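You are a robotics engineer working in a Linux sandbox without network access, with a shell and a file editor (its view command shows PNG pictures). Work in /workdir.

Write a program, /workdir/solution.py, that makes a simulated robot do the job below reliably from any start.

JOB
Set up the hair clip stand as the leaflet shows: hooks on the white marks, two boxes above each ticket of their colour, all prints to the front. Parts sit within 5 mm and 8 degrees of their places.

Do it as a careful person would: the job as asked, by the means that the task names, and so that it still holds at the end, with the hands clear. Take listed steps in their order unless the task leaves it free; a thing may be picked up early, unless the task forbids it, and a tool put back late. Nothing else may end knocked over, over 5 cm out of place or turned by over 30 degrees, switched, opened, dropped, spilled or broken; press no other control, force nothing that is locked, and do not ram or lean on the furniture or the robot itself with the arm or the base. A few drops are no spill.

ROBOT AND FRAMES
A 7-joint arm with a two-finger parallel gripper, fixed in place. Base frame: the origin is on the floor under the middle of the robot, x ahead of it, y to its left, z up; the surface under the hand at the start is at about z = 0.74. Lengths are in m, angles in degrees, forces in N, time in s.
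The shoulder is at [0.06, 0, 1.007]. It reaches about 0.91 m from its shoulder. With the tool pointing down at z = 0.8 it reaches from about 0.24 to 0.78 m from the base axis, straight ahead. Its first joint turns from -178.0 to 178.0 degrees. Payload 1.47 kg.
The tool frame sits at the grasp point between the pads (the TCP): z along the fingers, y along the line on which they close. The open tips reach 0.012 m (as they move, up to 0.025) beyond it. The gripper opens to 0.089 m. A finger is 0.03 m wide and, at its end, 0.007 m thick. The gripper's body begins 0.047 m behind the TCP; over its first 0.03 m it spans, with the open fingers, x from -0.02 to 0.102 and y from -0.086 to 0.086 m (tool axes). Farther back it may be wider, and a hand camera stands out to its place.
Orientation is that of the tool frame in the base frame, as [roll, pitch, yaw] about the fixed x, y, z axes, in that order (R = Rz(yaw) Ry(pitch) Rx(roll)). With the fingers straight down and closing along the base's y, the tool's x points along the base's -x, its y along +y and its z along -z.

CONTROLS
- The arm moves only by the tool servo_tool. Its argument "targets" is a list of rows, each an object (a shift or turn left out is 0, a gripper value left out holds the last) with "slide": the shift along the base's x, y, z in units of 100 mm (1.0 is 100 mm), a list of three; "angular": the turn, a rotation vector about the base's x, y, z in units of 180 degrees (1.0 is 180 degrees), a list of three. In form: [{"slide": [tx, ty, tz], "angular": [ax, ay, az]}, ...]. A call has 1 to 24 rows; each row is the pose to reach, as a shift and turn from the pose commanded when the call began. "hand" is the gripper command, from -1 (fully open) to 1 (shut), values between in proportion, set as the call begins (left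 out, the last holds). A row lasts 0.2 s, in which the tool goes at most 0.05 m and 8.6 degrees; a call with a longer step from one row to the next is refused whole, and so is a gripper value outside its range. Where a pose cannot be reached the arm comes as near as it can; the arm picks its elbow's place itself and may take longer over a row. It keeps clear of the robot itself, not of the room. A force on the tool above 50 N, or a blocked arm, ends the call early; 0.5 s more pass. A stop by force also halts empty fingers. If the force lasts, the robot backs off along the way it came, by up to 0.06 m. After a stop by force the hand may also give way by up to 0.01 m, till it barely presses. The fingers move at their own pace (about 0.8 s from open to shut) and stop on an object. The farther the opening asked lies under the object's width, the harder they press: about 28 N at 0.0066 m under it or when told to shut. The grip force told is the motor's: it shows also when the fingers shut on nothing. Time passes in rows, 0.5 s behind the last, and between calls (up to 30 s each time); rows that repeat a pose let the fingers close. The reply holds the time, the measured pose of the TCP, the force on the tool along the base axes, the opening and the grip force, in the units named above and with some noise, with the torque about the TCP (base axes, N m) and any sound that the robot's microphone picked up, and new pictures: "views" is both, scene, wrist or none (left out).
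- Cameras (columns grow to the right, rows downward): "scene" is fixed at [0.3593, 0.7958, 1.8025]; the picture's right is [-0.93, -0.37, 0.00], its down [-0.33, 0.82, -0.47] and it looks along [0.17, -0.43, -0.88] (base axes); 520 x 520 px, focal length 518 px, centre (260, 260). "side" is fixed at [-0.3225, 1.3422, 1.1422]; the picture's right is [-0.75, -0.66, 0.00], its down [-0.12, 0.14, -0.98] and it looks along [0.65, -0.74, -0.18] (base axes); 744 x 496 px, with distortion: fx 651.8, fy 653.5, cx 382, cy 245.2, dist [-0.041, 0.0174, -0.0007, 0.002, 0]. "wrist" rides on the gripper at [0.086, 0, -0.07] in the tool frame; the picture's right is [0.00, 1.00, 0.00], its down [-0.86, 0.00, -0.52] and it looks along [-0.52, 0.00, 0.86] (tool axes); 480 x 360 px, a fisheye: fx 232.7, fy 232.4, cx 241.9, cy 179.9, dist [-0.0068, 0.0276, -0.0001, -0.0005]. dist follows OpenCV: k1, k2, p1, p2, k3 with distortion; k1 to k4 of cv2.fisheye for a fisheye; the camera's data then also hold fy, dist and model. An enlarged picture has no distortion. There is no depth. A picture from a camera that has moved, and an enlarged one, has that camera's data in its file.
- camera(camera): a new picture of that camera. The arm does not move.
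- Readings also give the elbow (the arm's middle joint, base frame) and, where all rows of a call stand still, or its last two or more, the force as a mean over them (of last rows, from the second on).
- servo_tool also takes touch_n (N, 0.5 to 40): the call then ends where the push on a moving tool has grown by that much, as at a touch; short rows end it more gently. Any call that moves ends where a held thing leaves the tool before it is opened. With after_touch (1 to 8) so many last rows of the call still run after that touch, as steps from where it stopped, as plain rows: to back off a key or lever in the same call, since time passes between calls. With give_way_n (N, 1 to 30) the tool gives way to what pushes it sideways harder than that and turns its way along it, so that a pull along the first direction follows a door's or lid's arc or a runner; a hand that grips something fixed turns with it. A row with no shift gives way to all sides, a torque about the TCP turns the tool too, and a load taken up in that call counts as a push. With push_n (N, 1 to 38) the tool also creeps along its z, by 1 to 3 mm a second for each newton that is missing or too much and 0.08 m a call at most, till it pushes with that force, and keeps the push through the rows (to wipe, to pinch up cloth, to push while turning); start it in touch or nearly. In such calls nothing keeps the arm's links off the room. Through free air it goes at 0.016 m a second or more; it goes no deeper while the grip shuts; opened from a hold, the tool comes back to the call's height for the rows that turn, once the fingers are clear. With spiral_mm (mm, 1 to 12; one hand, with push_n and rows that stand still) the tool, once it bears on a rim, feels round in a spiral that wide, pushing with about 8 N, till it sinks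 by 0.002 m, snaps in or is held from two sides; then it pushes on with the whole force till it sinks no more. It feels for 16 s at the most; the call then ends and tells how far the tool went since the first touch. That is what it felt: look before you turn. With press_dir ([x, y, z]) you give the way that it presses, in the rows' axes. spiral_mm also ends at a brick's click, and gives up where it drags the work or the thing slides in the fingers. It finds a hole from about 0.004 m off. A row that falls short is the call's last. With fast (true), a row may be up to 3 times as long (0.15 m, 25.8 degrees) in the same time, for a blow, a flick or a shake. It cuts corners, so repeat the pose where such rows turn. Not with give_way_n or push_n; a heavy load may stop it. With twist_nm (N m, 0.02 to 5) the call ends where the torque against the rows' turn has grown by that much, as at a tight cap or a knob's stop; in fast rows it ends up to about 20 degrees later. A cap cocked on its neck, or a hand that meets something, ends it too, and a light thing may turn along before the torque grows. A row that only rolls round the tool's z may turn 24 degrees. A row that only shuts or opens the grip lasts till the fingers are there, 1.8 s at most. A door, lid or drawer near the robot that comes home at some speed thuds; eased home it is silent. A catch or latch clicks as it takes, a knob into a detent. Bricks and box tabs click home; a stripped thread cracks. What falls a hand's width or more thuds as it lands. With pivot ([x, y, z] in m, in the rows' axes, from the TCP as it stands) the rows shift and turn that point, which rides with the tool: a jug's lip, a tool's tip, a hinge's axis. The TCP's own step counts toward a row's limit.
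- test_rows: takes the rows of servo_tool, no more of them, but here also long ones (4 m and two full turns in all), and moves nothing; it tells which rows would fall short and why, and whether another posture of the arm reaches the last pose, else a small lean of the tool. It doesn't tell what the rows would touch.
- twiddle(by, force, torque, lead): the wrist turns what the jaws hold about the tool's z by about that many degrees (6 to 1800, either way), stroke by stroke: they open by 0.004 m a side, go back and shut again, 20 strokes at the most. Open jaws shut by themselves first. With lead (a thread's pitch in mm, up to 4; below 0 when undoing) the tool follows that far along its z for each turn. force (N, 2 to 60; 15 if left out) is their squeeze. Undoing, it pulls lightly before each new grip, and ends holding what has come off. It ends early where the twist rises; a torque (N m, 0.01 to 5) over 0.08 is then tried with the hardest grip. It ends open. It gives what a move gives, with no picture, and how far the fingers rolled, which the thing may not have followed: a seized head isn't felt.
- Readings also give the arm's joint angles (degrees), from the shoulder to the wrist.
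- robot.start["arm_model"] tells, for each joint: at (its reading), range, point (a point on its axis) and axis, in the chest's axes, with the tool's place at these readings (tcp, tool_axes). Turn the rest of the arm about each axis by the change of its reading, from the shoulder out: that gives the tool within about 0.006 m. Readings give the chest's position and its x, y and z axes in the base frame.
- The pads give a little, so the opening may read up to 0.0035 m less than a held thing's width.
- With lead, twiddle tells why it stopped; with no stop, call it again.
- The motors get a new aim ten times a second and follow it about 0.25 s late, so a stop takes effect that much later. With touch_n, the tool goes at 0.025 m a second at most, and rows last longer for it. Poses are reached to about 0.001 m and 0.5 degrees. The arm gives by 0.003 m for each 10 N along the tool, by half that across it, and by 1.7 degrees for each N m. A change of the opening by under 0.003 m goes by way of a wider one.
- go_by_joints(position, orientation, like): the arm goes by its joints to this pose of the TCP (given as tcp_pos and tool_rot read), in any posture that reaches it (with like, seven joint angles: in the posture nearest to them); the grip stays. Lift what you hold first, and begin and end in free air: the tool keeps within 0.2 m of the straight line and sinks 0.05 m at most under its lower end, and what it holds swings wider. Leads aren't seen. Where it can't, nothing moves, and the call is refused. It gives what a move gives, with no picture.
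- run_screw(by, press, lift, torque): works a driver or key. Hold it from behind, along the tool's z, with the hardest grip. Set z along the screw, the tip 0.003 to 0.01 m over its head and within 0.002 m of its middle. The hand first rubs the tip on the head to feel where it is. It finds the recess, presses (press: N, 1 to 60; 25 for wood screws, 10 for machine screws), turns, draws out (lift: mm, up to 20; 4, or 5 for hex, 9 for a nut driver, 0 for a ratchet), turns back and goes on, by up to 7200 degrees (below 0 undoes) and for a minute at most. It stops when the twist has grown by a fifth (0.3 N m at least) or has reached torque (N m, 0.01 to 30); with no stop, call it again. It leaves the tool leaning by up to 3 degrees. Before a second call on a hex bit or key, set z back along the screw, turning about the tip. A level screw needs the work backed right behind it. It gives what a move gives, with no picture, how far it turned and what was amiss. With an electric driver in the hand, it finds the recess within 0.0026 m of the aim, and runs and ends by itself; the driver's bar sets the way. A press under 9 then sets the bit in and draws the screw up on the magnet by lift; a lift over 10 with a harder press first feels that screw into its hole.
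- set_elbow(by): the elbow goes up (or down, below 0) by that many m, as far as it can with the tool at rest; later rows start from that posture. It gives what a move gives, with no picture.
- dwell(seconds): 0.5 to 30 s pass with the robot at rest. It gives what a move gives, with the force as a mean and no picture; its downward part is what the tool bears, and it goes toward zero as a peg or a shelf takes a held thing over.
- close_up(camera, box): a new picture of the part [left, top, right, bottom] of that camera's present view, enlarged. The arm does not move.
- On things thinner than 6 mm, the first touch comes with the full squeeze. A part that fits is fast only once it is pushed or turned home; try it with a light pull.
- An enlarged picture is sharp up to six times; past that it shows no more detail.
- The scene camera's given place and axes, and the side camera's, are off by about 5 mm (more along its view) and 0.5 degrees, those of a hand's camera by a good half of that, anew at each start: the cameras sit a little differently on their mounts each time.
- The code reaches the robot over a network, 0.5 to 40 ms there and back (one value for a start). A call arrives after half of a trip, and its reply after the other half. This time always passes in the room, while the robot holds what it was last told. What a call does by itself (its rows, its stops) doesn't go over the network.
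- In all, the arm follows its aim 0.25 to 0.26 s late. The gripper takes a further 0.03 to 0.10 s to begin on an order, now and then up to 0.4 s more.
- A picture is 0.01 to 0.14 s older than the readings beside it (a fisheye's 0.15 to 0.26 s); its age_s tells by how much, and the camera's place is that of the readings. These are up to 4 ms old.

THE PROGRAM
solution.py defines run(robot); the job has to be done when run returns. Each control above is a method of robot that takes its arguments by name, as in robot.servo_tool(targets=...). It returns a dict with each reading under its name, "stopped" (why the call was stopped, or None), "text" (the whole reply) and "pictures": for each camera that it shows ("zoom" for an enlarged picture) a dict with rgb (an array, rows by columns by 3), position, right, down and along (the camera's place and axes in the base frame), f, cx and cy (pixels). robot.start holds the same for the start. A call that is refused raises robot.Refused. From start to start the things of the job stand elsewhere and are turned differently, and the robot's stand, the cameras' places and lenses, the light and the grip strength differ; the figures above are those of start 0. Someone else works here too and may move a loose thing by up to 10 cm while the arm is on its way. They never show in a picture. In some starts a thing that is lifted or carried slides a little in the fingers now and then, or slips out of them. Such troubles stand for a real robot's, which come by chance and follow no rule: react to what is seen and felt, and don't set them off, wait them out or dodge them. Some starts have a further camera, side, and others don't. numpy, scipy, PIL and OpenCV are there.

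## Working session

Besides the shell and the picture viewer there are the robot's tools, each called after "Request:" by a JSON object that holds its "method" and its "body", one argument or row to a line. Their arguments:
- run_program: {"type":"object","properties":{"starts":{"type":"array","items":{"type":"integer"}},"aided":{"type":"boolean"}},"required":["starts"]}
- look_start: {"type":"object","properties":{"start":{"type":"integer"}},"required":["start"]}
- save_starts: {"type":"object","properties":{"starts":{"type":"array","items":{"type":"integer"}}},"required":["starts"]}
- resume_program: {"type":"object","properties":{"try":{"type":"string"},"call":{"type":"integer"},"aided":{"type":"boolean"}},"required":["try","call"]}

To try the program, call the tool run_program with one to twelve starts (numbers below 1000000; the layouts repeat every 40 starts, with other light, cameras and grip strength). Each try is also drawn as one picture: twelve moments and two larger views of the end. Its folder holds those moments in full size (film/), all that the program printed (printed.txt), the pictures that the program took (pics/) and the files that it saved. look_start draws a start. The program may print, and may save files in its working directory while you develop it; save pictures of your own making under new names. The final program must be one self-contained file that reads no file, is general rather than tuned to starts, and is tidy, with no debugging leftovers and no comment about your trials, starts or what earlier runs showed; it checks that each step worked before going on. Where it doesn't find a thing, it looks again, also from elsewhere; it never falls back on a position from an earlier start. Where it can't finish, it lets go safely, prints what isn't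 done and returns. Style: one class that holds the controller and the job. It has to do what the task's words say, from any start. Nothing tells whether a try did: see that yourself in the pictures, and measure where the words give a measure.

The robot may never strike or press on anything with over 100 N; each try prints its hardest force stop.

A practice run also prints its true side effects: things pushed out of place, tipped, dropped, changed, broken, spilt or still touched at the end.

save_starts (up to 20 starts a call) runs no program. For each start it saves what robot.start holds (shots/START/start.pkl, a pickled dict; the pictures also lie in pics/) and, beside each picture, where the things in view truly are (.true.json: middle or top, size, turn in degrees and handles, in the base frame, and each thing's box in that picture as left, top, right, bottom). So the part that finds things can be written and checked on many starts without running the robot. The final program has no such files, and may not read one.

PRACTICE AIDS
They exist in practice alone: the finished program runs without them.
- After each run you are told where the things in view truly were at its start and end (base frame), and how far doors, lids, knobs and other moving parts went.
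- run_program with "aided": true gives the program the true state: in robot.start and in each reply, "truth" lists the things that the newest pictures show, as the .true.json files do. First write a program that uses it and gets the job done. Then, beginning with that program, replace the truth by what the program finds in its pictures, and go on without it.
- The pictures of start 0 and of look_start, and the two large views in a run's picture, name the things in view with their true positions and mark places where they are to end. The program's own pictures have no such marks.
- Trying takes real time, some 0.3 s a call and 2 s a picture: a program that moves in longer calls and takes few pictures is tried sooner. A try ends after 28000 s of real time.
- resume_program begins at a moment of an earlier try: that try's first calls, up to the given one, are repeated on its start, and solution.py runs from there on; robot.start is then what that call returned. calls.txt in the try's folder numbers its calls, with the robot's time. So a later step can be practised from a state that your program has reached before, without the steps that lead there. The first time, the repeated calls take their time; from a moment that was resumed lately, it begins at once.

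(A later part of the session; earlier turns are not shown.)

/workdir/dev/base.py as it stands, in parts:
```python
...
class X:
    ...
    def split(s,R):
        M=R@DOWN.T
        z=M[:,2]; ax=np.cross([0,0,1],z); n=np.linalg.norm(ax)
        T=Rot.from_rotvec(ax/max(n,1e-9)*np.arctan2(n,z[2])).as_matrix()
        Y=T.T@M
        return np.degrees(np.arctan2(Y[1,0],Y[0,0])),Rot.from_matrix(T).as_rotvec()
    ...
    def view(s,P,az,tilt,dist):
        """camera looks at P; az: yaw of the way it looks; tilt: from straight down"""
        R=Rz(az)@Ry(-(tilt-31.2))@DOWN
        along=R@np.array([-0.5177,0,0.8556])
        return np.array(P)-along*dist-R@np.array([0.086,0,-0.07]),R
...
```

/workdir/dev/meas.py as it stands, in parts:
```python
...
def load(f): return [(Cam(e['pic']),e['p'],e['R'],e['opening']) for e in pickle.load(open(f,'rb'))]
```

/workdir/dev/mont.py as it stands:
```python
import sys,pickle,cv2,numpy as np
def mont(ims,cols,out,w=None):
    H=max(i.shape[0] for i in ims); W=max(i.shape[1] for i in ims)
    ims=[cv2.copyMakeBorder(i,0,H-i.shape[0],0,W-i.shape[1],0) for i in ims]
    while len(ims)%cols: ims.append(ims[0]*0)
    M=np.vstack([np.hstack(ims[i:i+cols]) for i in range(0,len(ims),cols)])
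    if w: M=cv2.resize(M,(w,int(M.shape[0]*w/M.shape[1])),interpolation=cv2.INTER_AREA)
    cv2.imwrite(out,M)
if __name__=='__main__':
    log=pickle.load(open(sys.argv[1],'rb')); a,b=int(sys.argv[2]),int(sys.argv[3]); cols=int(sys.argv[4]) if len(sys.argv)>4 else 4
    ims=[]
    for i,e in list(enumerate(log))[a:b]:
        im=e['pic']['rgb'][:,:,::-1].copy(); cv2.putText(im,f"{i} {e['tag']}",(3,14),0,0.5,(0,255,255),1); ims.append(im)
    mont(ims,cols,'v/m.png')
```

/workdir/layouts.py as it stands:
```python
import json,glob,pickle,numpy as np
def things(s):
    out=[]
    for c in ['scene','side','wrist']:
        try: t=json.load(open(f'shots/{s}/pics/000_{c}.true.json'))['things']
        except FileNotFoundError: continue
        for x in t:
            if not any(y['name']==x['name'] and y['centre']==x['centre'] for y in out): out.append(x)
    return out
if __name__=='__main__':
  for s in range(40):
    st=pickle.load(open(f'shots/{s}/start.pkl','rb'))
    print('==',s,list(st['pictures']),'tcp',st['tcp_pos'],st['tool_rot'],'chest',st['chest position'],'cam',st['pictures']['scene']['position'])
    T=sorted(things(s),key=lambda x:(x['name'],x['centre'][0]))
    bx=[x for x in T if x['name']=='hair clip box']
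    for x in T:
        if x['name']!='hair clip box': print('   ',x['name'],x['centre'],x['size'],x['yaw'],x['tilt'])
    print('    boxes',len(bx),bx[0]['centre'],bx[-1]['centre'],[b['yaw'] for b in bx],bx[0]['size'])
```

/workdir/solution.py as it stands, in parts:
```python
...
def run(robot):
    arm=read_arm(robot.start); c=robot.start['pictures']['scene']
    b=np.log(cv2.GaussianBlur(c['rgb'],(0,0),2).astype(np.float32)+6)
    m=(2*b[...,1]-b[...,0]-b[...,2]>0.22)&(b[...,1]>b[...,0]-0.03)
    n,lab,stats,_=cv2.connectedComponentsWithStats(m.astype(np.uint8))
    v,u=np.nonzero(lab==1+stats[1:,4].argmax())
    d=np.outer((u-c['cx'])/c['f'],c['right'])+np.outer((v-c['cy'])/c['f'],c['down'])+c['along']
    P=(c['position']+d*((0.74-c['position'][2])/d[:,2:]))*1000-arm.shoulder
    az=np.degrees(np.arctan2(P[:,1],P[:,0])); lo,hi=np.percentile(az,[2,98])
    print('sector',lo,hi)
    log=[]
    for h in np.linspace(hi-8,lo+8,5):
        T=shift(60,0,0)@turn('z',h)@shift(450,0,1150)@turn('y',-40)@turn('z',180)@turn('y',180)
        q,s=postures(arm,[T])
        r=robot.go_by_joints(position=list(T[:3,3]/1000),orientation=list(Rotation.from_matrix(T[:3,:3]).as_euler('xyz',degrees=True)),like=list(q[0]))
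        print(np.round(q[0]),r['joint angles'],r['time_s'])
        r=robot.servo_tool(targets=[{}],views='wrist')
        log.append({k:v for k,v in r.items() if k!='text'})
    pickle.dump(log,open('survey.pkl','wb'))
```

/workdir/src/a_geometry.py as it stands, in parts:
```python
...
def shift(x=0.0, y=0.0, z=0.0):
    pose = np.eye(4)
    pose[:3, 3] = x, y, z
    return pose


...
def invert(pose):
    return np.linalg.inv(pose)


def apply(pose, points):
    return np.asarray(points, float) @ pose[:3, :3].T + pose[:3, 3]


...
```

View /workdir/v/m.png

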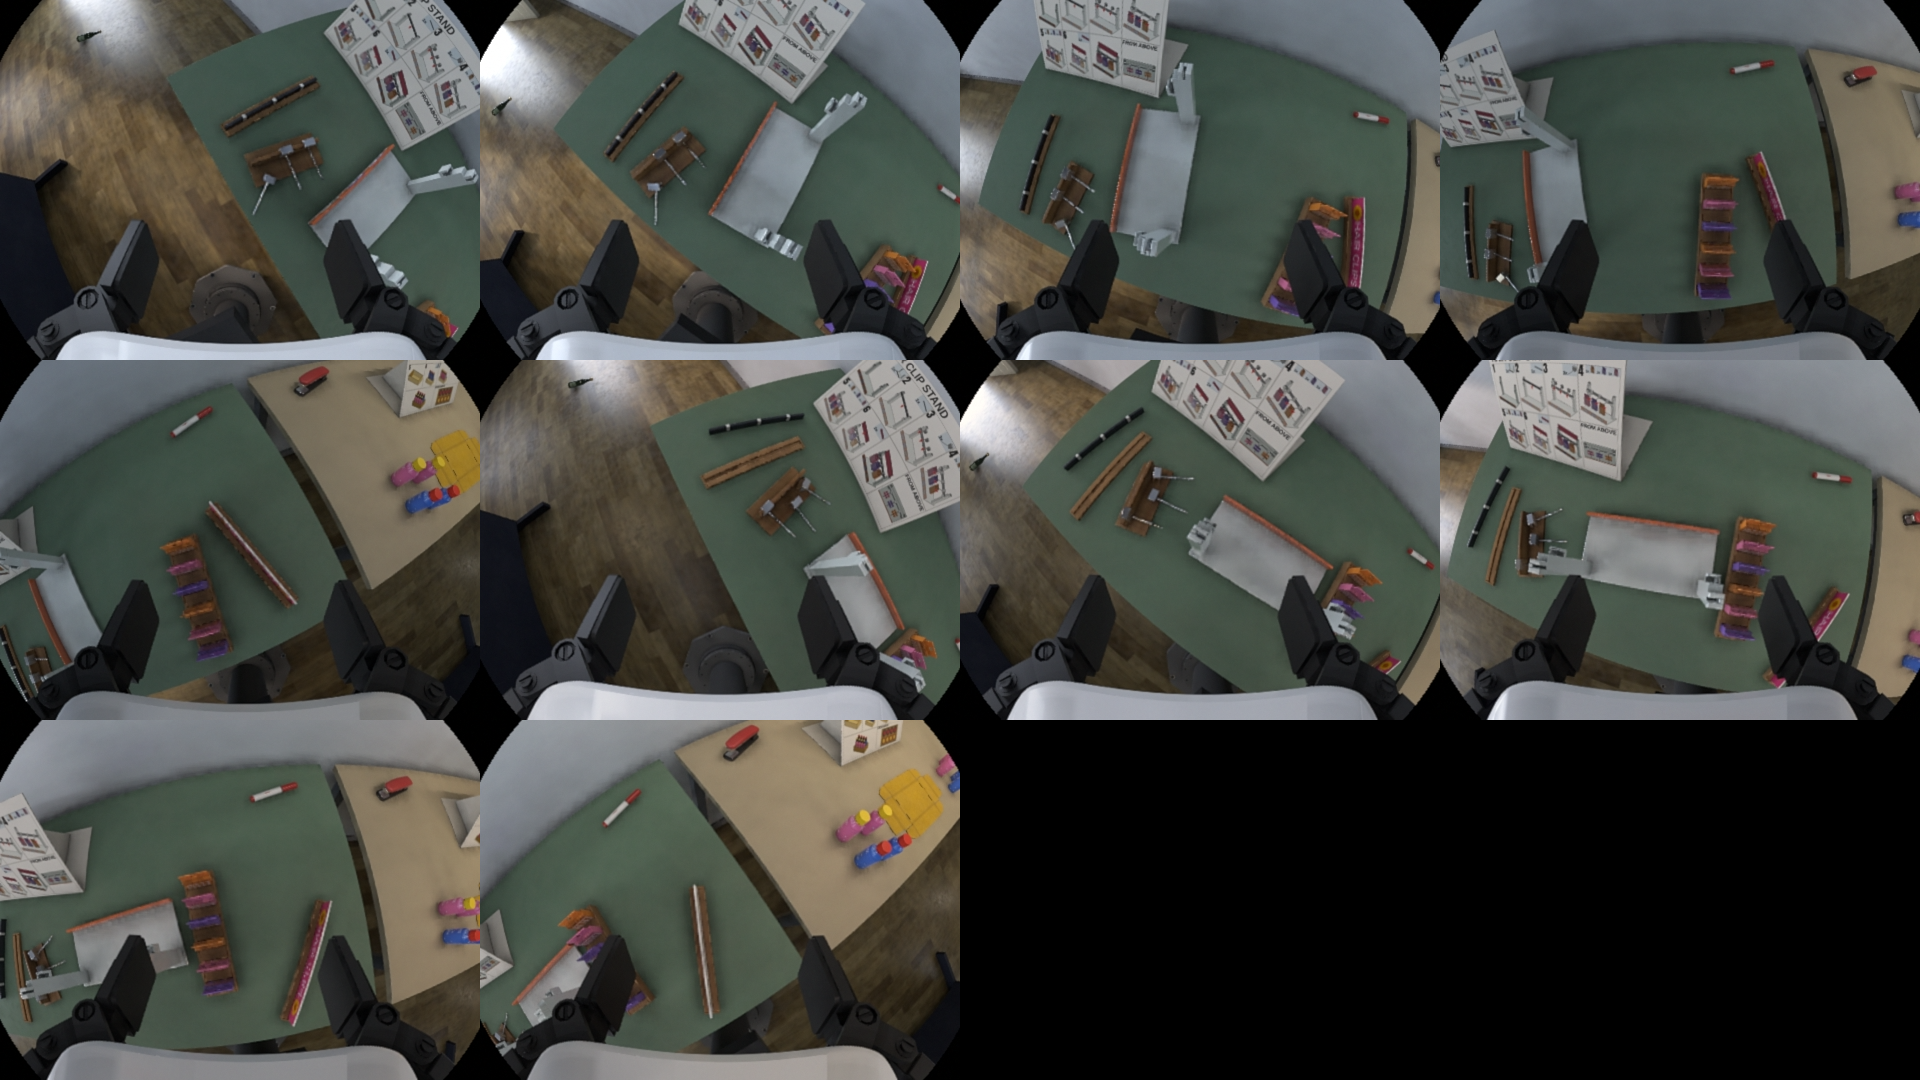

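```bash
cd /workdir; sed -i "s/shift(450,0,1150)@turn('y',-40)/shift(440,0,1140)@turn('y',-35)/; /print(/d" solution.py; sed -i "s/np.linspace(hi-8,lo+8,5)/np.linspace(hi-10,lo+10,5)/" solution.py; tail -16 solution.py | head -9
```

```text
    arm=read_arm(robot.start); c=robot.start['pictures']['scene']
    b=np.log(cv2.GaussianBlur(c['rgb'],(0,0),2).astype(np.float32)+6)
    m=(2*b[...,1]-b[...,0]-b[...,2]>0.22)&(b[...,1]>b[...,0]-0.03)
    n,lab,stats,_=cv2.connectedComponentsWithStats(m.astype(np.uint8))
    v,u=np.nonzero(lab==1+stats[1:,4].argmax())
    d=np.outer((u-c['cx'])/c['f'],c['right'])+np.outer((v-c['cy'])/c['f'],c['down'])+c['along']
    P=(c['position']+d*((0.74-c['position'][2])/d[:,2:]))*1000-arm.shoulder
    az=np.degrees(np.arctan2(P[:,1],P[:,0])); lo,hi=np.percentile(az,[2,98])
    log=[]
```

Request:
{"method": "run_program", "body": {
  "starts": [1,4,7,17,18,21,23,25,30,31,34,35],
  "aided": true
}}

```text
start 1: the program ran to its end; ended at 14 s after 10 calls; force stops 0; side effects: none; picture: runs/011_start1/film.png
truly, at the start (base frame, m): peg stand middle [0.585, 0.154, 0.85], turned -81.0 degrees; hook bar middle [0.508, 0.55, 0.751], turned -1.0 degrees; header sign middle [0.524, -0.259, 0.775], turned 173.0 degrees; bar hook middle [0.423, 0.379, 0.752], turned -8.0 degrees; hair clip box middle [0.55, -0.077, 0.794], turned -94.0 degrees; hair clip box middle [0.682, -0.087, 0.794], turned -94.0 degrees; bar hook middle [0.487, 0.406, 0.773], turned -14.0 degrees; hair clip box middle [0.506, -0.074, 0.794], turned -94.0 degrees; hair clip box middle [0.638, -0.084, 0.794], turned -94.0 degrees; bar hook middle [0.54, 0.392, 0.773], turned -14.0 degrees; hair clip box middle [0.594, -0.08, 0.794], turned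 -94.0 degrees; hair clip box middle [0.725, -0.09, 0.794], turned -94.0 degrees
truly, at the end (base frame, m): peg stand middle [0.585, 0.154, 0.85], turned -81.0 degrees; hook bar middle [0.508, 0.55, 0.751], turned -1.0 degrees; header sign middle [0.524, -0.259, 0.775], turned 173.0 degrees; bar hook middle [0.423, 0.379, 0.752], turned -8.0 degrees; hair clip box middle [0.55, -0.077, 0.794], turned -94.0 degrees; hair clip box middle [0.682, -0.087, 0.794], turned -94.0 degrees; bar hook middle [0.487, 0.406, 0.773], turned -14.0 degrees; hair clip box middle [0.506, -0.074, 0.794], turned -94.0 degrees; hair clip box middle [0.638, -0.084, 0.794], turned -94.0 degrees; bar hook middle [0.54, 0.392, 0.773], turned -14.0 degrees; hair clip box middle [0.594, -0.08, 0.794], turned -94.0 degrees; hair clip box middle [0.725, -0.09, 0.794], turned -94.0 degrees; sign holder middle [0.524, -0.259, 0.75], turned -7.0 degrees

start 4: the program ran to its end; ended at 13 s after 10 calls; force stops 0; side effects: none; picture: runs/011_start4/film.png
truly, at the start (base frame, m): peg stand middle [0.504, 0.246, 0.85], turned -100.0 degrees; hook bar middle [0.432, 0.725, 0.751], turned 160.0 degrees; header sign middle [0.444, -0.174, 0.775], turned 160.0 degrees; bar hook middle [0.238, 0.483, 0.754], turned -122.0 degrees; hair clip box middle [0.408, -0.032, 0.794], turned -79.0 degrees; hair clip box middle [0.537, -0.006, 0.794], turned -79.0 degrees; bar hook middle [0.329, 0.476, 0.773], turned 18.0 degrees; hair clip box middle [0.365, -0.04, 0.794], turned -79.0 degrees; hair clip box middle [0.494, -0.015, 0.794], turned -79.0 degrees; bar hook middle [0.382, 0.494, 0.773], turned 18.0 degrees; hair clip box middle [0.451, -0.023, 0.794], turned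 -79.0 degrees; hair clip box middle [0.58, 0.002, 0.794], turned -79.0 degrees; hook holder middle [0.32, 0.505, 0.762], turned 18.0 degrees
truly, at the end (base frame, m): peg stand middle [0.504, 0.246, 0.85], turned -100.0 degrees; hook bar middle [0.432, 0.725, 0.751], turned 160.0 degrees; header sign middle [0.444, -0.174, 0.775], turned 160.0 degrees; bar hook middle [0.238, 0.483, 0.754], turned -122.0 degrees; hair clip box middle [0.408, -0.032, 0.794], turned -79.0 degrees; hair clip box middle [0.537, -0.006, 0.794], turned -79.0 degrees; bar hook middle [0.329, 0.476, 0.773], turned 18.0 degrees; hair clip box middle [0.365, -0.04, 0.794], turned -79.0 degrees; hair clip box middle [0.494, -0.015, 0.794], turned -79.0 degrees; bar hook middle [0.382, 0.494, 0.773], turned 18.0 degrees; hair clip box middle [0.451, -0.023, 0.794], turned -79.0 degrees; hair clip box middle [0.58, 0.002, 0.794], turned -79.0 degrees; sign holder middle [0.444, -0.174, 0.75], turned -20.0 degrees

start 7: the program ran to its end; ended at 13 s after 10 calls; force stops 0; side effects: none; picture: runs/011_start7/film.png
truly, at the start (base frame, m): peg stand middle [0.605, 0.298, 0.85], turned -6.0 degrees; hook bar middle [0.411, 0.615, 0.751], turned 2.0 degrees; header sign middle [0.469, -0.149, 0.775], turned -171.0 degrees; bar hook middle [0.376, 0.507, 0.773], turned -28.0 degrees; hair clip box middle [0.49, 0.011, 0.794], turned -99.0 degrees; hair clip box middle [0.62, -0.011, 0.794], turned -99.0 degrees; bar hook middle [0.425, 0.482, 0.773], turned -28.0 degrees; hair clip box middle [0.446, 0.018, 0.794], turned -99.0 degrees; hair clip box middle [0.577, -0.003, 0.794], turned -99.0 degrees; bar hook middle [0.473, 0.456, 0.773], turned -28.0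 degrees; hair clip box middle [0.533, 0.004, 0.794], turned -99.0 degrees; hair clip box middle [0.663, -0.018, 0.794], turned -99.0 degrees; hook holder middle [0.439, 0.509, 0.762], turned -28.0 degrees
truly, at the end (base frame, m): peg stand middle [0.605, 0.298, 0.85], turned -6.0 degrees; hook bar middle [0.411, 0.615, 0.751], turned 2.0 degrees; header sign middle [0.469, -0.149, 0.775], turned -171.0 degrees; bar hook middle [0.376, 0.507, 0.773], turned -28.0 degrees; hair clip box middle [0.49, 0.011, 0.794], turned -99.0 degrees; hair clip box middle [0.62, -0.011, 0.794], turned -99.0 degrees; bar hook middle [0.425, 0.482, 0.773], turned -28.0 degrees; hair clip box middle [0.446, 0.018, 0.794], turned -99.0 degrees; hair clip box middle [0.577, -0.003, 0.794], turned -99.0 degrees; bar hook middle [0.473, 0.456, 0.773], turned -28.0 degrees; hair clip box middle [0.533, 0.004, 0.794], turned -99.0 degrees; hair clip box middle [0.663, -0.018, 0.794], turned -99.0 degrees; slotted carton middle [0.555, 0.0, 0.756], turned -99.0 degrees; sign holder middle [0.469, -0.149, 0.75], turned 9.0 degrees

start 17: the program ran to its end; ended at 13 s after 10 calls; force stops 0; side effects: none; picture: runs/011_start17/film.png
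truly, at the start (base frame, m): peg stand middle [0.441, 0.291, 0.85], turned 0.0 degrees; hook bar middle [0.417, 0.673, 0.751], turned -6.0 degrees; header sign middle [0.423, -0.163, 0.775], turned 162.0 degrees; bar hook middle [0.254, 0.471, 0.761], turned -15.0 degrees; hair clip box middle [0.395, 0.033, 0.794], turned -91.0 degrees; hair clip box middle [0.527, 0.031, 0.794], turned -91.0 degrees; bar hook middle [0.341, 0.434, 0.773], turned 9.0 degrees; hair clip box middle [0.351, 0.034, 0.794], turned -91.0 degrees; hair clip box middle [0.483, 0.031, 0.794], turned -91.0 degrees; bar hook middle [0.395, 0.443, 0.773], turned 9.0 degrees; hair clip box middle [0.439, 0.032, 0.794], turned -91.0 degrees; hair clip box middle [0.571, 0.03, 0.794], turned -91.0 degrees; hook holder middle [0.336, 0.464, 0.762], turned 9.0 degrees
truly, at the end (base frame, m): peg stand middle [0.441, 0.291, 0.85], turned 0.0 degrees; hook bar middle [0.417, 0.673, 0.751], turned -6.0 degrees; header sign middle [0.423, -0.163, 0.775], turned 162.0 degrees; bar hook middle [0.254, 0.471, 0.761], turned -15.0 degrees; hair clip box middle [0.395, 0.033, 0.794], turned -91.0 degrees; hair clip box middle [0.527, 0.031, 0.794], turned -91.0 degrees; bar hook middle [0.341, 0.434, 0.773], turned 9.0 degrees; hair clip box middle [0.351, 0.034, 0.794], turned -91.0 degrees; hair clip box middle [0.483, 0.031, 0.794], turned -91.0 degrees; bar hook middle [0.395, 0.443, 0.773], turned 9.0 degrees; hair clip box middle [0.439, 0.032, 0.794], turned -91.0 degrees; hair clip box middle [0.571, 0.03, 0.794], turned -91.0 degrees; sign holder middle [0.423, -0.163, 0.75], turned -18.0 degrees

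start 18: the program ran to its end; ended at 12 s after 10 calls; force stops 0; side effects: none; picture: runs/011_start18/film.png
truly, at the start (base frame, m): peg stand middle [0.557, -0.351, 0.85], turned 90.0 degrees; hook bar middle [0.921, 0.031, 0.751], turned -67.0 degrees; header sign middle [0.297, -0.601, 0.775], turned 141.0 degrees; bar hook middle [0.61, -0.02, 0.773], turned -41.0 degrees; hair clip box middle [0.299, -0.418, 0.794], turned -136.0 degrees; hair clip box middle [0.39, -0.513, 0.794], turned -136.0 degrees; bar hook middle [0.651, -0.057, 0.773], turned -41.0 degrees; hair clip box middle [0.268, -0.386, 0.794], turned -136.0 degrees; hair clip box middle [0.36, -0.482, 0.794], turned -136.0 degrees; bar hook middle [0.692, -0.093, 0.773], turned -41.0 degrees; hair clip box middle [0.329, -0.45, 0.794], turned -136.0 degrees; hair clip box middle [0.421, -0.545, 0.794], turned -136.0 degrees; slotted carton middle [0.345, -0.466, 0.756], turned -136.0 degrees; sign holder middle [0.297, -0.601, 0.75], turned -39.0 degrees
truly, at the end (base frame, m): peg stand middle [0.557, -0.351, 0.85], turned 90.0 degrees; hook bar middle [0.921, 0.031, 0.751], turned -67.0 degrees; header sign middle [0.297, -0.601, 0.775], turned 141.0 degrees; bar hook middle [0.61, -0.02, 0.773], turned -41.0 degrees; hair clip box middle [0.299, -0.418, 0.794], turned -136.0 degrees; hair clip box middle [0.39, -0.513, 0.794], turned -136.0 degrees; bar hook middle [0.651, -0.057, 0.773], turned -41.0 degrees; hair clip box middle [0.268, -0.386, 0.794], turned -136.0 degrees; hair clip box middle [0.36, -0.482, 0.794], turned -136.0 degrees; bar hook middle [0.692, -0.093, 0.773], turned -41.0 degrees; hair clip box middle [0.329, -0.45, 0.794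], turned -136.0 degrees; hair clip box middle [0.421, -0.545, 0.794], turned -136.0 degrees; slotted carton middle [0.345, -0.466, 0.756], turned -136.0 degrees; sign holder middle [0.297, -0.601, 0.75], turned -39.0 degrees

start 21: the program ran to its end; ended at 12 s after 10 calls; force stops 0; side effects: none; picture: runs/011_start21/film.png
truly, at the start (base frame, m): peg stand middle [0.533, 0.158, 0.85], turned 92.0 degrees; hook bar middle [0.517, 0.704, 0.751], turned 153.0 degrees; header sign middle [0.541, -0.228, 0.775], turned 169.0 degrees; bar hook middle [0.454, 0.484, 0.754], turned -143.0 degrees; hair clip box middle [0.345, -0.065, 0.794], turned -97.0 degrees; hair clip box middle [0.476, -0.08, 0.794], turned -97.0 degrees; bar hook middle [0.525, 0.432, 0.773], turned -24.0 degrees; hair clip box middle [0.302, -0.06, 0.794], turned -97.0 degrees; hair clip box middle [0.433, -0.075, 0.794], turned -97.0 degrees; bar hook middle [0.575, 0.41, 0.773], turned -24.0 degrees; hair clip box middle [0.389, -0.07, 0.794], turned -97.0 degrees; hair clip box middle [0.52, -0.085, 0.794], turned -97.0 degrees
truly, at the end (base frame, m): peg stand middle [0.533, 0.158, 0.85], turned 92.0 degrees; hook bar middle [0.517, 0.704, 0.751], turned 153.0 degrees; header sign middle [0.541, -0.228, 0.775], turned 169.0 degrees; bar hook middle [0.454, 0.484, 0.754], turned -143.0 degrees; hair clip box middle [0.345, -0.065, 0.794], turned -97.0 degrees; hair clip box middle [0.476, -0.08, 0.794], turned -97.0 degrees; bar hook middle [0.525, 0.432, 0.773], turned -24.0 degrees; hair clip box middle [0.302, -0.06, 0.794], turned -97.0 degrees; hair clip box middle [0.433, -0.075, 0.794], turned -97.0 degrees; bar hook middle [0.575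, 0.41, 0.773], turned -24.0 degrees; hair clip box middle [0.389, -0.07, 0.794], turned -97.0 degrees; hair clip box middle [0.52, -0.085, 0.794], turned -97.0 degrees; sign holder middle [0.541, -0.228, 0.75], turned -11.0 degrees; slotted carton middle [0.411, -0.072, 0.756], turned -97.0 degrees

start 23: the program ran to its end; ended at 11 s after 10 calls; force stops 0; side effects: none; picture: runs/011_start23/film.png
truly, at the start (base frame, m): peg stand middle [0.478, 0.326, 0.85], turned 179.0 degrees; hook bar middle [0.491, 0.644, 0.751], turned 180.0 degrees; header sign middle [0.553, 0.0, 0.775], turned 161.0 degrees; bar hook middle [0.341, 0.52, 0.773], turned 14.0 degrees; hair clip box middle [0.37, 0.161, 0.794], turned -98.0 degrees; hair clip box middle [0.501, 0.144, 0.794], turned -98.0 degrees; bar hook middle [0.394, 0.533, 0.773], turned 14.0 degrees; hair clip box middle [0.327, 0.167, 0.794], turned -98.0 degrees; hair clip box middle [0.458, 0.15, 0.794], turned -98.0 degrees; bar hook middle [0.484, 0.555, 0.753], turned 84.0 degrees; hair clip box middle [0.414, 0.156, 0.794], turned -98.0 degrees; hair clip box middle [0.545, 0.138, 0.794], turned -98.0 degrees
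truly, at the end (base frame, m): peg stand middle [0.478, 0.326, 0.85], turned 179.0 degrees; hook bar middle [0.491, 0.644, 0.751], turned 180.0 degrees; header sign middle [0.553, 0.0, 0.775], turned 161.0 degrees; bar hook middle [0.341, 0.52, 0.773], turned 14.0 degrees; hair clip box middle [0.37, 0.161, 0.794], turned -98.0 degrees; hair clip box middle [0.501, 0.144, 0.794], turned -98.0 degrees; bar hook middle [0.394, 0.533, 0.773], turned 14.0 degrees; hair clip box middle [0.327, 0.167, 0.794], turned -98.0 degrees; hair clip box middle [0.458, 0.15, 0.794], turned -98.0 degrees; bar hook middle [0.484, 0.555, 0.753], turned 84.0 degrees; hair clip box middle [0.414, 0.156, 0.794], turned -98.0 degrees; hair clip box middle [0.545, 0.138, 0.794], turned -98.0 degrees; sign holder middle [0.553, 0.0, 0.75], turned -19.0 degrees; slotted carton middle [0.436, 0.153, 0.756], turned -98.0 degrees

start 25: the program ran to its end; ended at 13 s after 10 calls; force stops 0; side effects: none; picture: runs/011_start25/film.png
truly, at the start (base frame, m): peg stand middle [0.568, 0.306, 0.85], turned 83.0 degrees; hook bar middle [0.159, 0.53, 0.755], turned 40.0 degrees; header sign middle [0.781, -0.042, 0.775], turned -119.0 degrees; bar hook middle [0.214, 0.379, 0.773], turned 7.0 degrees; hair clip box middle [0.592, 0.011, 0.794], turned -47.0 degrees; hair clip box middle [0.689, 0.101, 0.794], turned -47.0 degrees; bar hook middle [0.269, 0.386, 0.773], turned 7.0 degrees; hair clip box middle [0.56, -0.019, 0.794], turned -47.0 degrees; hair clip box middle [0.656, 0.071, 0.794], turned -47.0 degrees; bar hook middle [0.323, 0.393, 0.773], turned 7.0 degrees; hair clip box middle [0.624, 0.041, 0.794], turned -47.0 degrees; hair clip box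 middle [0.721, 0.131, 0.794], turned -47.0 degrees; bar holder middle [0.159, 0.53, 0.745], turned 40.0 degrees; hook holder middle [0.265, 0.416, 0.762], turned 7.0 degrees
truly, at the end (base frame, m): peg stand middle [0.568, 0.306, 0.85], turned 83.0 degrees; hook bar middle [0.159, 0.53, 0.755], turned 40.0 degrees; header sign middle [0.781, -0.042, 0.775], turned -119.0 degrees; bar hook middle [0.214, 0.379, 0.773], turned 7.0 degrees; hair clip box middle [0.592, 0.011, 0.794], turned -47.0 degrees; hair clip box middle [0.689, 0.101, 0.794], turned -47.0 degrees; bar hook middle [0.269, 0.386, 0.773], turned 7.0 degrees; hair clip box middle [0.56, -0.019, 0.794], turned -47.0 degrees; hair clip box middle [0.656, 0.071, 0.794], turned -47.0 degrees; bar hook middle [0.323, 0.393, 0.773], turned 7.0 degrees; hair clip box middle [0.624, 0.041, 0.794], turned -47.0 degrees; hair clip box middle [0.721, 0.131, 0.794], turned -47.0 degrees

start 30: the program ran to its end; ended at 11 s after 10 calls; force stops 0; side effects: none; picture: runs/011_start30/film.png
truly, at the start (base frame, m): peg stand middle [0.351, 0.379, 0.85], turned 169.0 degrees; hook bar middle [-0.001, 0.675, 0.755], turned 35.0 degrees; header sign middle [0.658, 0.12, 0.775], turned -155.0 degrees; bar hook middle [0.142, 0.524, 0.773], turned 75.0 degrees; hair clip box middle [0.505, 0.178, 0.794], turned -49.0 degrees; hair clip box middle [0.605, 0.264, 0.794], turned -49.0 degrees; bar hook middle [0.156, 0.577, 0.773], turned 75.0 degrees; hair clip box middle [0.472, 0.15, 0.794], turned -49.0 degrees; hair clip box middle [0.572, 0.236, 0.794], turned -49.0 degrees; bar hook middle [0.171, 0.63, 0.773], turned 75.0 degrees; hair clip box middle [0.538, 0.207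, 0.794], turned -49.0 degrees; hair clip box middle [0.639, 0.293, 0.794], turned -49.0 degrees; hook holder middle [0.127, 0.585, 0.762], turned 75.0 degrees; bar holder middle [-0.001, 0.675, 0.745], turned 35.0 degrees
truly, at the end (base frame, m): peg stand middle [0.351, 0.379, 0.85], turned 169.0 degrees; hook bar middle [-0.001, 0.675, 0.755], turned 35.0 degrees; header sign middle [0.658, 0.12, 0.775], turned -155.0 degrees; bar hook middle [0.142, 0.524, 0.773], turned 75.0 degrees; hair clip box middle [0.505, 0.178, 0.794], turned -49.0 degrees; hair clip box middle [0.605, 0.264, 0.794], turned -49.0 degrees; bar hook middle [0.156, 0.577, 0.773], turned 75.0 degrees; hair clip box middle [0.472, 0.15, 0.794], turned -49.0 degrees; hair clip box middle [0.572, 0.236, 0.794], turned -49.0 degrees; bar hook middle [0.171, 0.63, 0.773], turned 75.0 degrees; hair clip box middle [0.538, 0.207, 0.794], turned -49.0 degrees; hair clip box middle [0.639, 0.293, 0.794], turned -49.0 degrees; sign holder middle [0.658, 0.12, 0.75], turned 25.0 degrees; slotted carton middle [0.555, 0.221, 0.756], turned -49.0 degrees

start 31: the program ran to its end; ended at 14 s after 10 calls; force stops 0; side effects: none; picture: runs/011_start31/film.png
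truly, at the start (base frame, m): peg stand middle [0.484, 0.186, 0.85], turned -84.0 degrees; hook bar middle [0.44, 0.701, 0.751], turned 25.0 degrees; header sign middle [0.425, -0.236, 0.775], turned -159.0 degrees; bar hook middle [0.239, 0.485, 0.755], turned -117.0 degrees; hair clip box middle [0.418, -0.094, 0.794], turned -88.0 degrees; hair clip box middle [0.55, -0.09, 0.794], turned -88.0 degrees; bar hook middle [0.318, 0.456, 0.773], turned -3.0 degrees; hair clip box middle [0.374, -0.096, 0.794], turned -88.0 degrees; hair clip box middle [0.506, -0.091, 0.794], turned -88.0 degrees; bar hook middle [0.381, 0.418, 0.752], turned -7.0 degrees; hair clip box middle [0.462, -0.093, 0.794], turned -88.0 degrees; hair clip box middle [0.594, -0.088, 0.794], turned -88.0 degrees; hook holder middle [0.32, 0.486, 0.762], turned -3.0 degrees; bar holder middle [0.406, 0.59, 0.745], turned 0.0 degrees
truly, at the end (base frame, m): peg stand middle [0.484, 0.186, 0.85], turned -84.0 degrees; hook bar middle [0.44, 0.701, 0.751], turned 25.0 degrees; header sign middle [0.425, -0.236, 0.775], turned -159.0 degrees; bar hook middle [0.239, 0.485, 0.755], turned -117.0 degrees; hair clip box middle [0.418, -0.094, 0.794], turned -88.0 degrees; hair clip box middle [0.55, -0.09, 0.794], turned -88.0 degrees; bar hook middle [0.318, 0.456, 0.773], turned -3.0 degrees; hair clip box middle [0.374, -0.096, 0.794], turned -88.0 degrees; hair clip box middle [0.506, -0.091, 0.794], turned -88.0 degrees; bar hook middle [0.381, 0.418, 0.752], turned -7.0 degrees; hair clip box middle [0.462, -0.093, 0.794], turned -88.0 degrees; hair clip box middle [0.594, -0.088, 0.794], turned -88.0 degrees; sign holder middle [0.425, -0.236, 0.75], turned 21.0 degrees

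start 34: the program ran to its end; ended at 13 s after 10 calls; force stops 0; side effects: none; picture: runs/011_start34/film.png
truly, at the start (base frame, m): peg stand middle [0.32, -0.481, 0.85], turned -122.0 degrees; hook bar middle [0.42, -0.249, 0.751], turned 7.0 degrees; header sign middle [-0.088, -0.471, 0.775], turned 92.0 degrees; bar hook middle [0.531, -0.378, 0.773], turned -80.0 degrees; hair clip box middle [0.083, -0.325, 0.794], turned 161.0 degrees; hair clip box middle [0.041, -0.45, 0.794], turned 161.0 degrees; bar hook middle [0.54, -0.432, 0.773], turned -80.0 degrees; hair clip box middle [0.097, -0.283, 0.794], turned 161.0 degrees; hair clip box middle [0.055, -0.408, 0.794], turned 161.0 degrees; bar hook middle [0.529, -0.488, 0.752], turned -64.0 degrees; hair clip box middle [0.069, -0.367, 0.794], turned 161.0 degrees; hair clip box middle [0.027, -0.492, 0.794], turned 161.0 degrees; slotted carton middle [0.062, -0.388, 0.756], turned 161.0 degrees; sign holder middle [-0.088, -0.471, 0.75], turned -88.0 degrees
truly, at the end (base frame, m): peg stand middle [0.32, -0.481, 0.85], turned -122.0 degrees; hook bar middle [0.42, -0.249, 0.751], turned 7.0 degrees; header sign middle [-0.088, -0.471, 0.775], turned 92.0 degrees; bar hook middle [0.531, -0.378, 0.773], turned -80.0 degrees; hair clip box middle [0.083, -0.325, 0.794], turned 161.0 degrees; hair clip box middle [0.041, -0.45, 0.794], turned 161.0 degrees; bar hook middle [0.54, -0.432, 0.773], turned -80.0 degrees; hair clip box middle [0.097, -0.283, 0.794], turned 161.0 degrees; hair clip box middle [0.055, -0.408, 0.794], turned 161.0 degrees; bar hook middle [0.529, -0.488, 0.752], turned -64.0 degrees; hair clip box middle [0.069, -0.367, 0.794], turned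 161.0 degrees; hair clip box middle [0.027, -0.492, 0.794], turned 161.0 degrees; sign holder middle [-0.088, -0.471, 0.75], turned -88.0 degrees; slotted carton middle [0.062, -0.388, 0.756], turned 161.0 degrees

start 35: the program ran to its end; ended at 13 s after 10 calls; force stops 0; side effects: none; picture: runs/011_start35/film.png
truly, at the start (base frame, m): peg stand middle [0.562, 0.155, 0.85], turned 72.0 degrees; hook bar middle [0.54, 0.668, 0.751], turned 21.0 degrees; header sign middle [0.579, -0.281, 0.775], turned 178.0 degrees; bar hook middle [0.392, 0.389, 0.773], turned 10.0 degrees; hair clip box middle [0.467, -0.162, 0.794], turned -74.0 degrees; hair clip box middle [0.595, -0.126, 0.794], turned -74.0 degrees; bar hook middle [0.446, 0.398, 0.773], turned 10.0 degrees; hair clip box middle [0.425, -0.174, 0.794], turned -74.0 degrees; hair clip box middle [0.552, -0.138, 0.794], turned -74.0 degrees; bar hook middle [0.5, 0.408, 0.773], turned 10.0 degrees; hair clip box middle [0.51, -0.15, 0.794], turned -74.0 degrees; hair clip box middle [0.637, -0.115, 0.794], turned -74.0 degrees; hook holder middle [0.441, 0.428, 0.762], turned 10.0 degrees; bar holder middle [0.506, 0.54, 0.745], turned 0.0 degrees
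truly, at the end (base frame, m): peg stand middle [0.562, 0.155, 0.85], turned 72.0 degrees; hook bar middle [0.54, 0.668, 0.751], turned 21.0 degrees; header sign middle [0.579, -0.281, 0.775], turned 178.0 degrees; bar hook middle [0.392, 0.389, 0.773], turned 10.0 degrees; hair clip box middle [0.467, -0.162, 0.794], turned -74.0 degrees; hair clip box middle [0.595, -0.126, 0.794], turned -74.0 degrees; bar hook middle [0.446, 0.398, 0.773], turned 10.0 degrees; hair clip box middle [0.425, -0.174, 0.794], turned -74.0 degrees; hair clip box middle [0.552, -0.138, 0.794], turned -74.0 degrees; bar hook middle [0.5, 0.408, 0.773], turned 10.0 degrees; hair clip box middle [0.51, -0.15, 0.794], turned -74.0 degrees; hair clip box middle [0.637, -0.115, 0.794], turned -74.0 degrees; slotted carton middle [0.531, -0.144, 0.756], turned -74.0 degrees; sign holder middle [0.579, -0.281, 0.75], turned -2.0 degrees
```

```bash
cd /workdir; cat > src/c_vision.py <<'E'
# ---------------------------------------------------------------- pictures

def read_view(picture):
    """A picture with its camera's given pose and lens."""
    given = shift(*np.multiply(picture['position'], 1000))
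    axes = np.transpose([picture['right'], picture['down'], picture['along']])
    given[:3, :3] = Rotation.from_matrix(axes).as_matrix()
    return Record(rgb=picture['rgb'], given=given, camera=given,
                  focal=np.array([picture['f'], picture.get('fy', picture['f'])]),
                  centre=np.array([picture['cx'], picture['cy']]) - 0.5,
                  fisheye=picture['dist'] if picture.get('model') == 'fisheye' else None)


def to_pixels(view, local):
    """Pixels of points given in the camera's axes."""
    if view.fisheye is None:
        return local[..., :2] / np.maximum(local[..., 2:], 1e-3) * view.focal + view.centre
    radius = np.maximum(np.hypot(local[..., :1], local[..., 1:2]), 1e-6)
    angle = np.minimum(np.arctan2(radius, local[..., 2:]), 1.5)
    bent = angle * np.polyval(np.r_[view.fisheye[::-1], 1], angle ** 2)
    return local[..., :2] * bent / radius * view.focal + view.centre


def project(view, points):
    return to_pixels(view, apply(invert(view.camera), points))


def sample(image, pixels):
    """An image's values at a grid of pixels; zero outside it."""
    return cv2.remap(image, pixels.astype(np.float32), None, cv2.INTER_LINEAR)


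def table_pixels(rgb):
    """The largest green patch of a picture."""
    red, green, blue = np.log(cv2.GaussianBlur(rgb, (0, 0), 2).astype(np.float32) + 6).transpose(2, 0, 1)
    greenish = (2 * green - red - blue > 0.22) & (green > red - 0.03)
    count, labels, stats, _ = cv2.connectedComponentsWithStats(greenish.astype(np.uint8))
    return labels == 1 + stats[1:, cv2.CC_STAT_AREA].argmax() if count > 1 else greenish


E
cat > dev/data.py <<'E'
import pickle,glob,json,sys
sys.path.insert(0,'/workdir'); sys.path.insert(0,'/workdir/dev')
from mont import mont
from layouts import things
def truth_of(s,log):
    T=[]
    for x in [x for r in log for x in r.get('truth',[])]+things(s%40):
        if not any(y['name']==x['name'] and y['centre']==x['centre'] for y in T): T.append(x)
    return T
def surveys():
    for f in sorted(glob.glob('/workdir/runs/01[01]_start*/survey.pkl'),key=lambda f:int(f.split('start')[1].split('/')[0])):
        s=int(f.split('start')[1].split('/')[0]); log=pickle.load(open(f,'rb')); yield s,log,truth_of(s,log)
E
cat > /tmp/t.py <<'E'
exec(open('src/a_geometry.py').read()); exec(open('src/c_vision.py').read()); exec(open('dev/data.py').read())
np.set_printoptions(precision=2,suppress=True,linewidth=200)
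ims=[]; canvas=np.full((900,1800,3),255,np.uint8)
for s,log,T in surveys():
    for k,r in enumerate(log):
        v=read_view(r['pictures']['wrist']); m=table_pixels(v.rgb); t=np.median(v.rgb[m],0)
        n=np.clip(v.rgb/t*[70,100,82],0,255).astype(np.uint8)
        if k==2: ims.append(n[:,:,::-1].copy()); print(s,t,end='; ')
        if k in(1,2,3):
            L=np.log((cv2.GaussianBlur(v.rgb,(0,0),0.7).astype(float)+4)/(t+4))
            X,Y=np.meshgrid(np.arange(-300,1000,6.),np.arange(-800,900,6.)); G=np.stack([X,Y,X*0+760],-1)
            near=np.zeros(X.shape,bool)
            for x in T: near|=np.hypot(X-x['centre'][0]*1000,Y-x['centre'][1]*1000)<max(60,x['size'][0]*350)
            uv=project(v,G[near]).round().astype(int); uv=uv[(uv>=0).all(1)&(uv[:,0]<480)&(uv[:,1]<215)]
            l=L[uv[:,1],uv[:,0]]; c=n[uv[:,1],uv[:,0]][:,::-1]
            a=l[:,0]-l[:,1]; b=l[:,2]-l[:,1]; br=l.mean(1)
            canvas[np.clip(450-b*300,0,899).astype(int),np.clip(150+a*300,0,899).astype(int)]=c
            canvas[np.clip(400-br*200,0,899).astype(int),np.clip(1050+a*300,900,1799).astype(int)]=c
for x in np.arange(-.5,2.6,.5):
    for o in (150,1050): cv2.line(canvas,(int(o+x*300),0),(int(o+x*300),900),(200,200,200))
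for y in np.arange(-2,2.6,.5):
    cv2.line(canvas,(0,int(450-y*300)),(899,int(450-y*300)),(200,200,200) if y else (0,0,0)); cv2.line(canvas,(900,int(400-y*200)),(1799,int(400-y*200)),(200,200,200) if y else (0,0,0))
mont(ims[:12],4,'v/m.png',1800); cv2.imwrite('v/m.png',np.vstack([cv2.imread('v/m.png'),canvas]))
E
python3 /tmp/t.py
```

```text
0 [65. 82. 72.]; 1 [58. 71. 61.]; 4 [69. 87. 79.]; 7 [74. 85. 71.]; 17 [79. 91. 73.]; 18 [ 84. 107.  96.]; 21 [67. 81. 67.]; 23 [72. 84. 71.]; 25 [58. 74. 68.]; 30 [68. 84. 76.]; 31 [57. 70. 65.]; 34 [74. 91. 87.]; 35 [ 85. 106.  93.]; 37 [73. 88. 74.]; 
```

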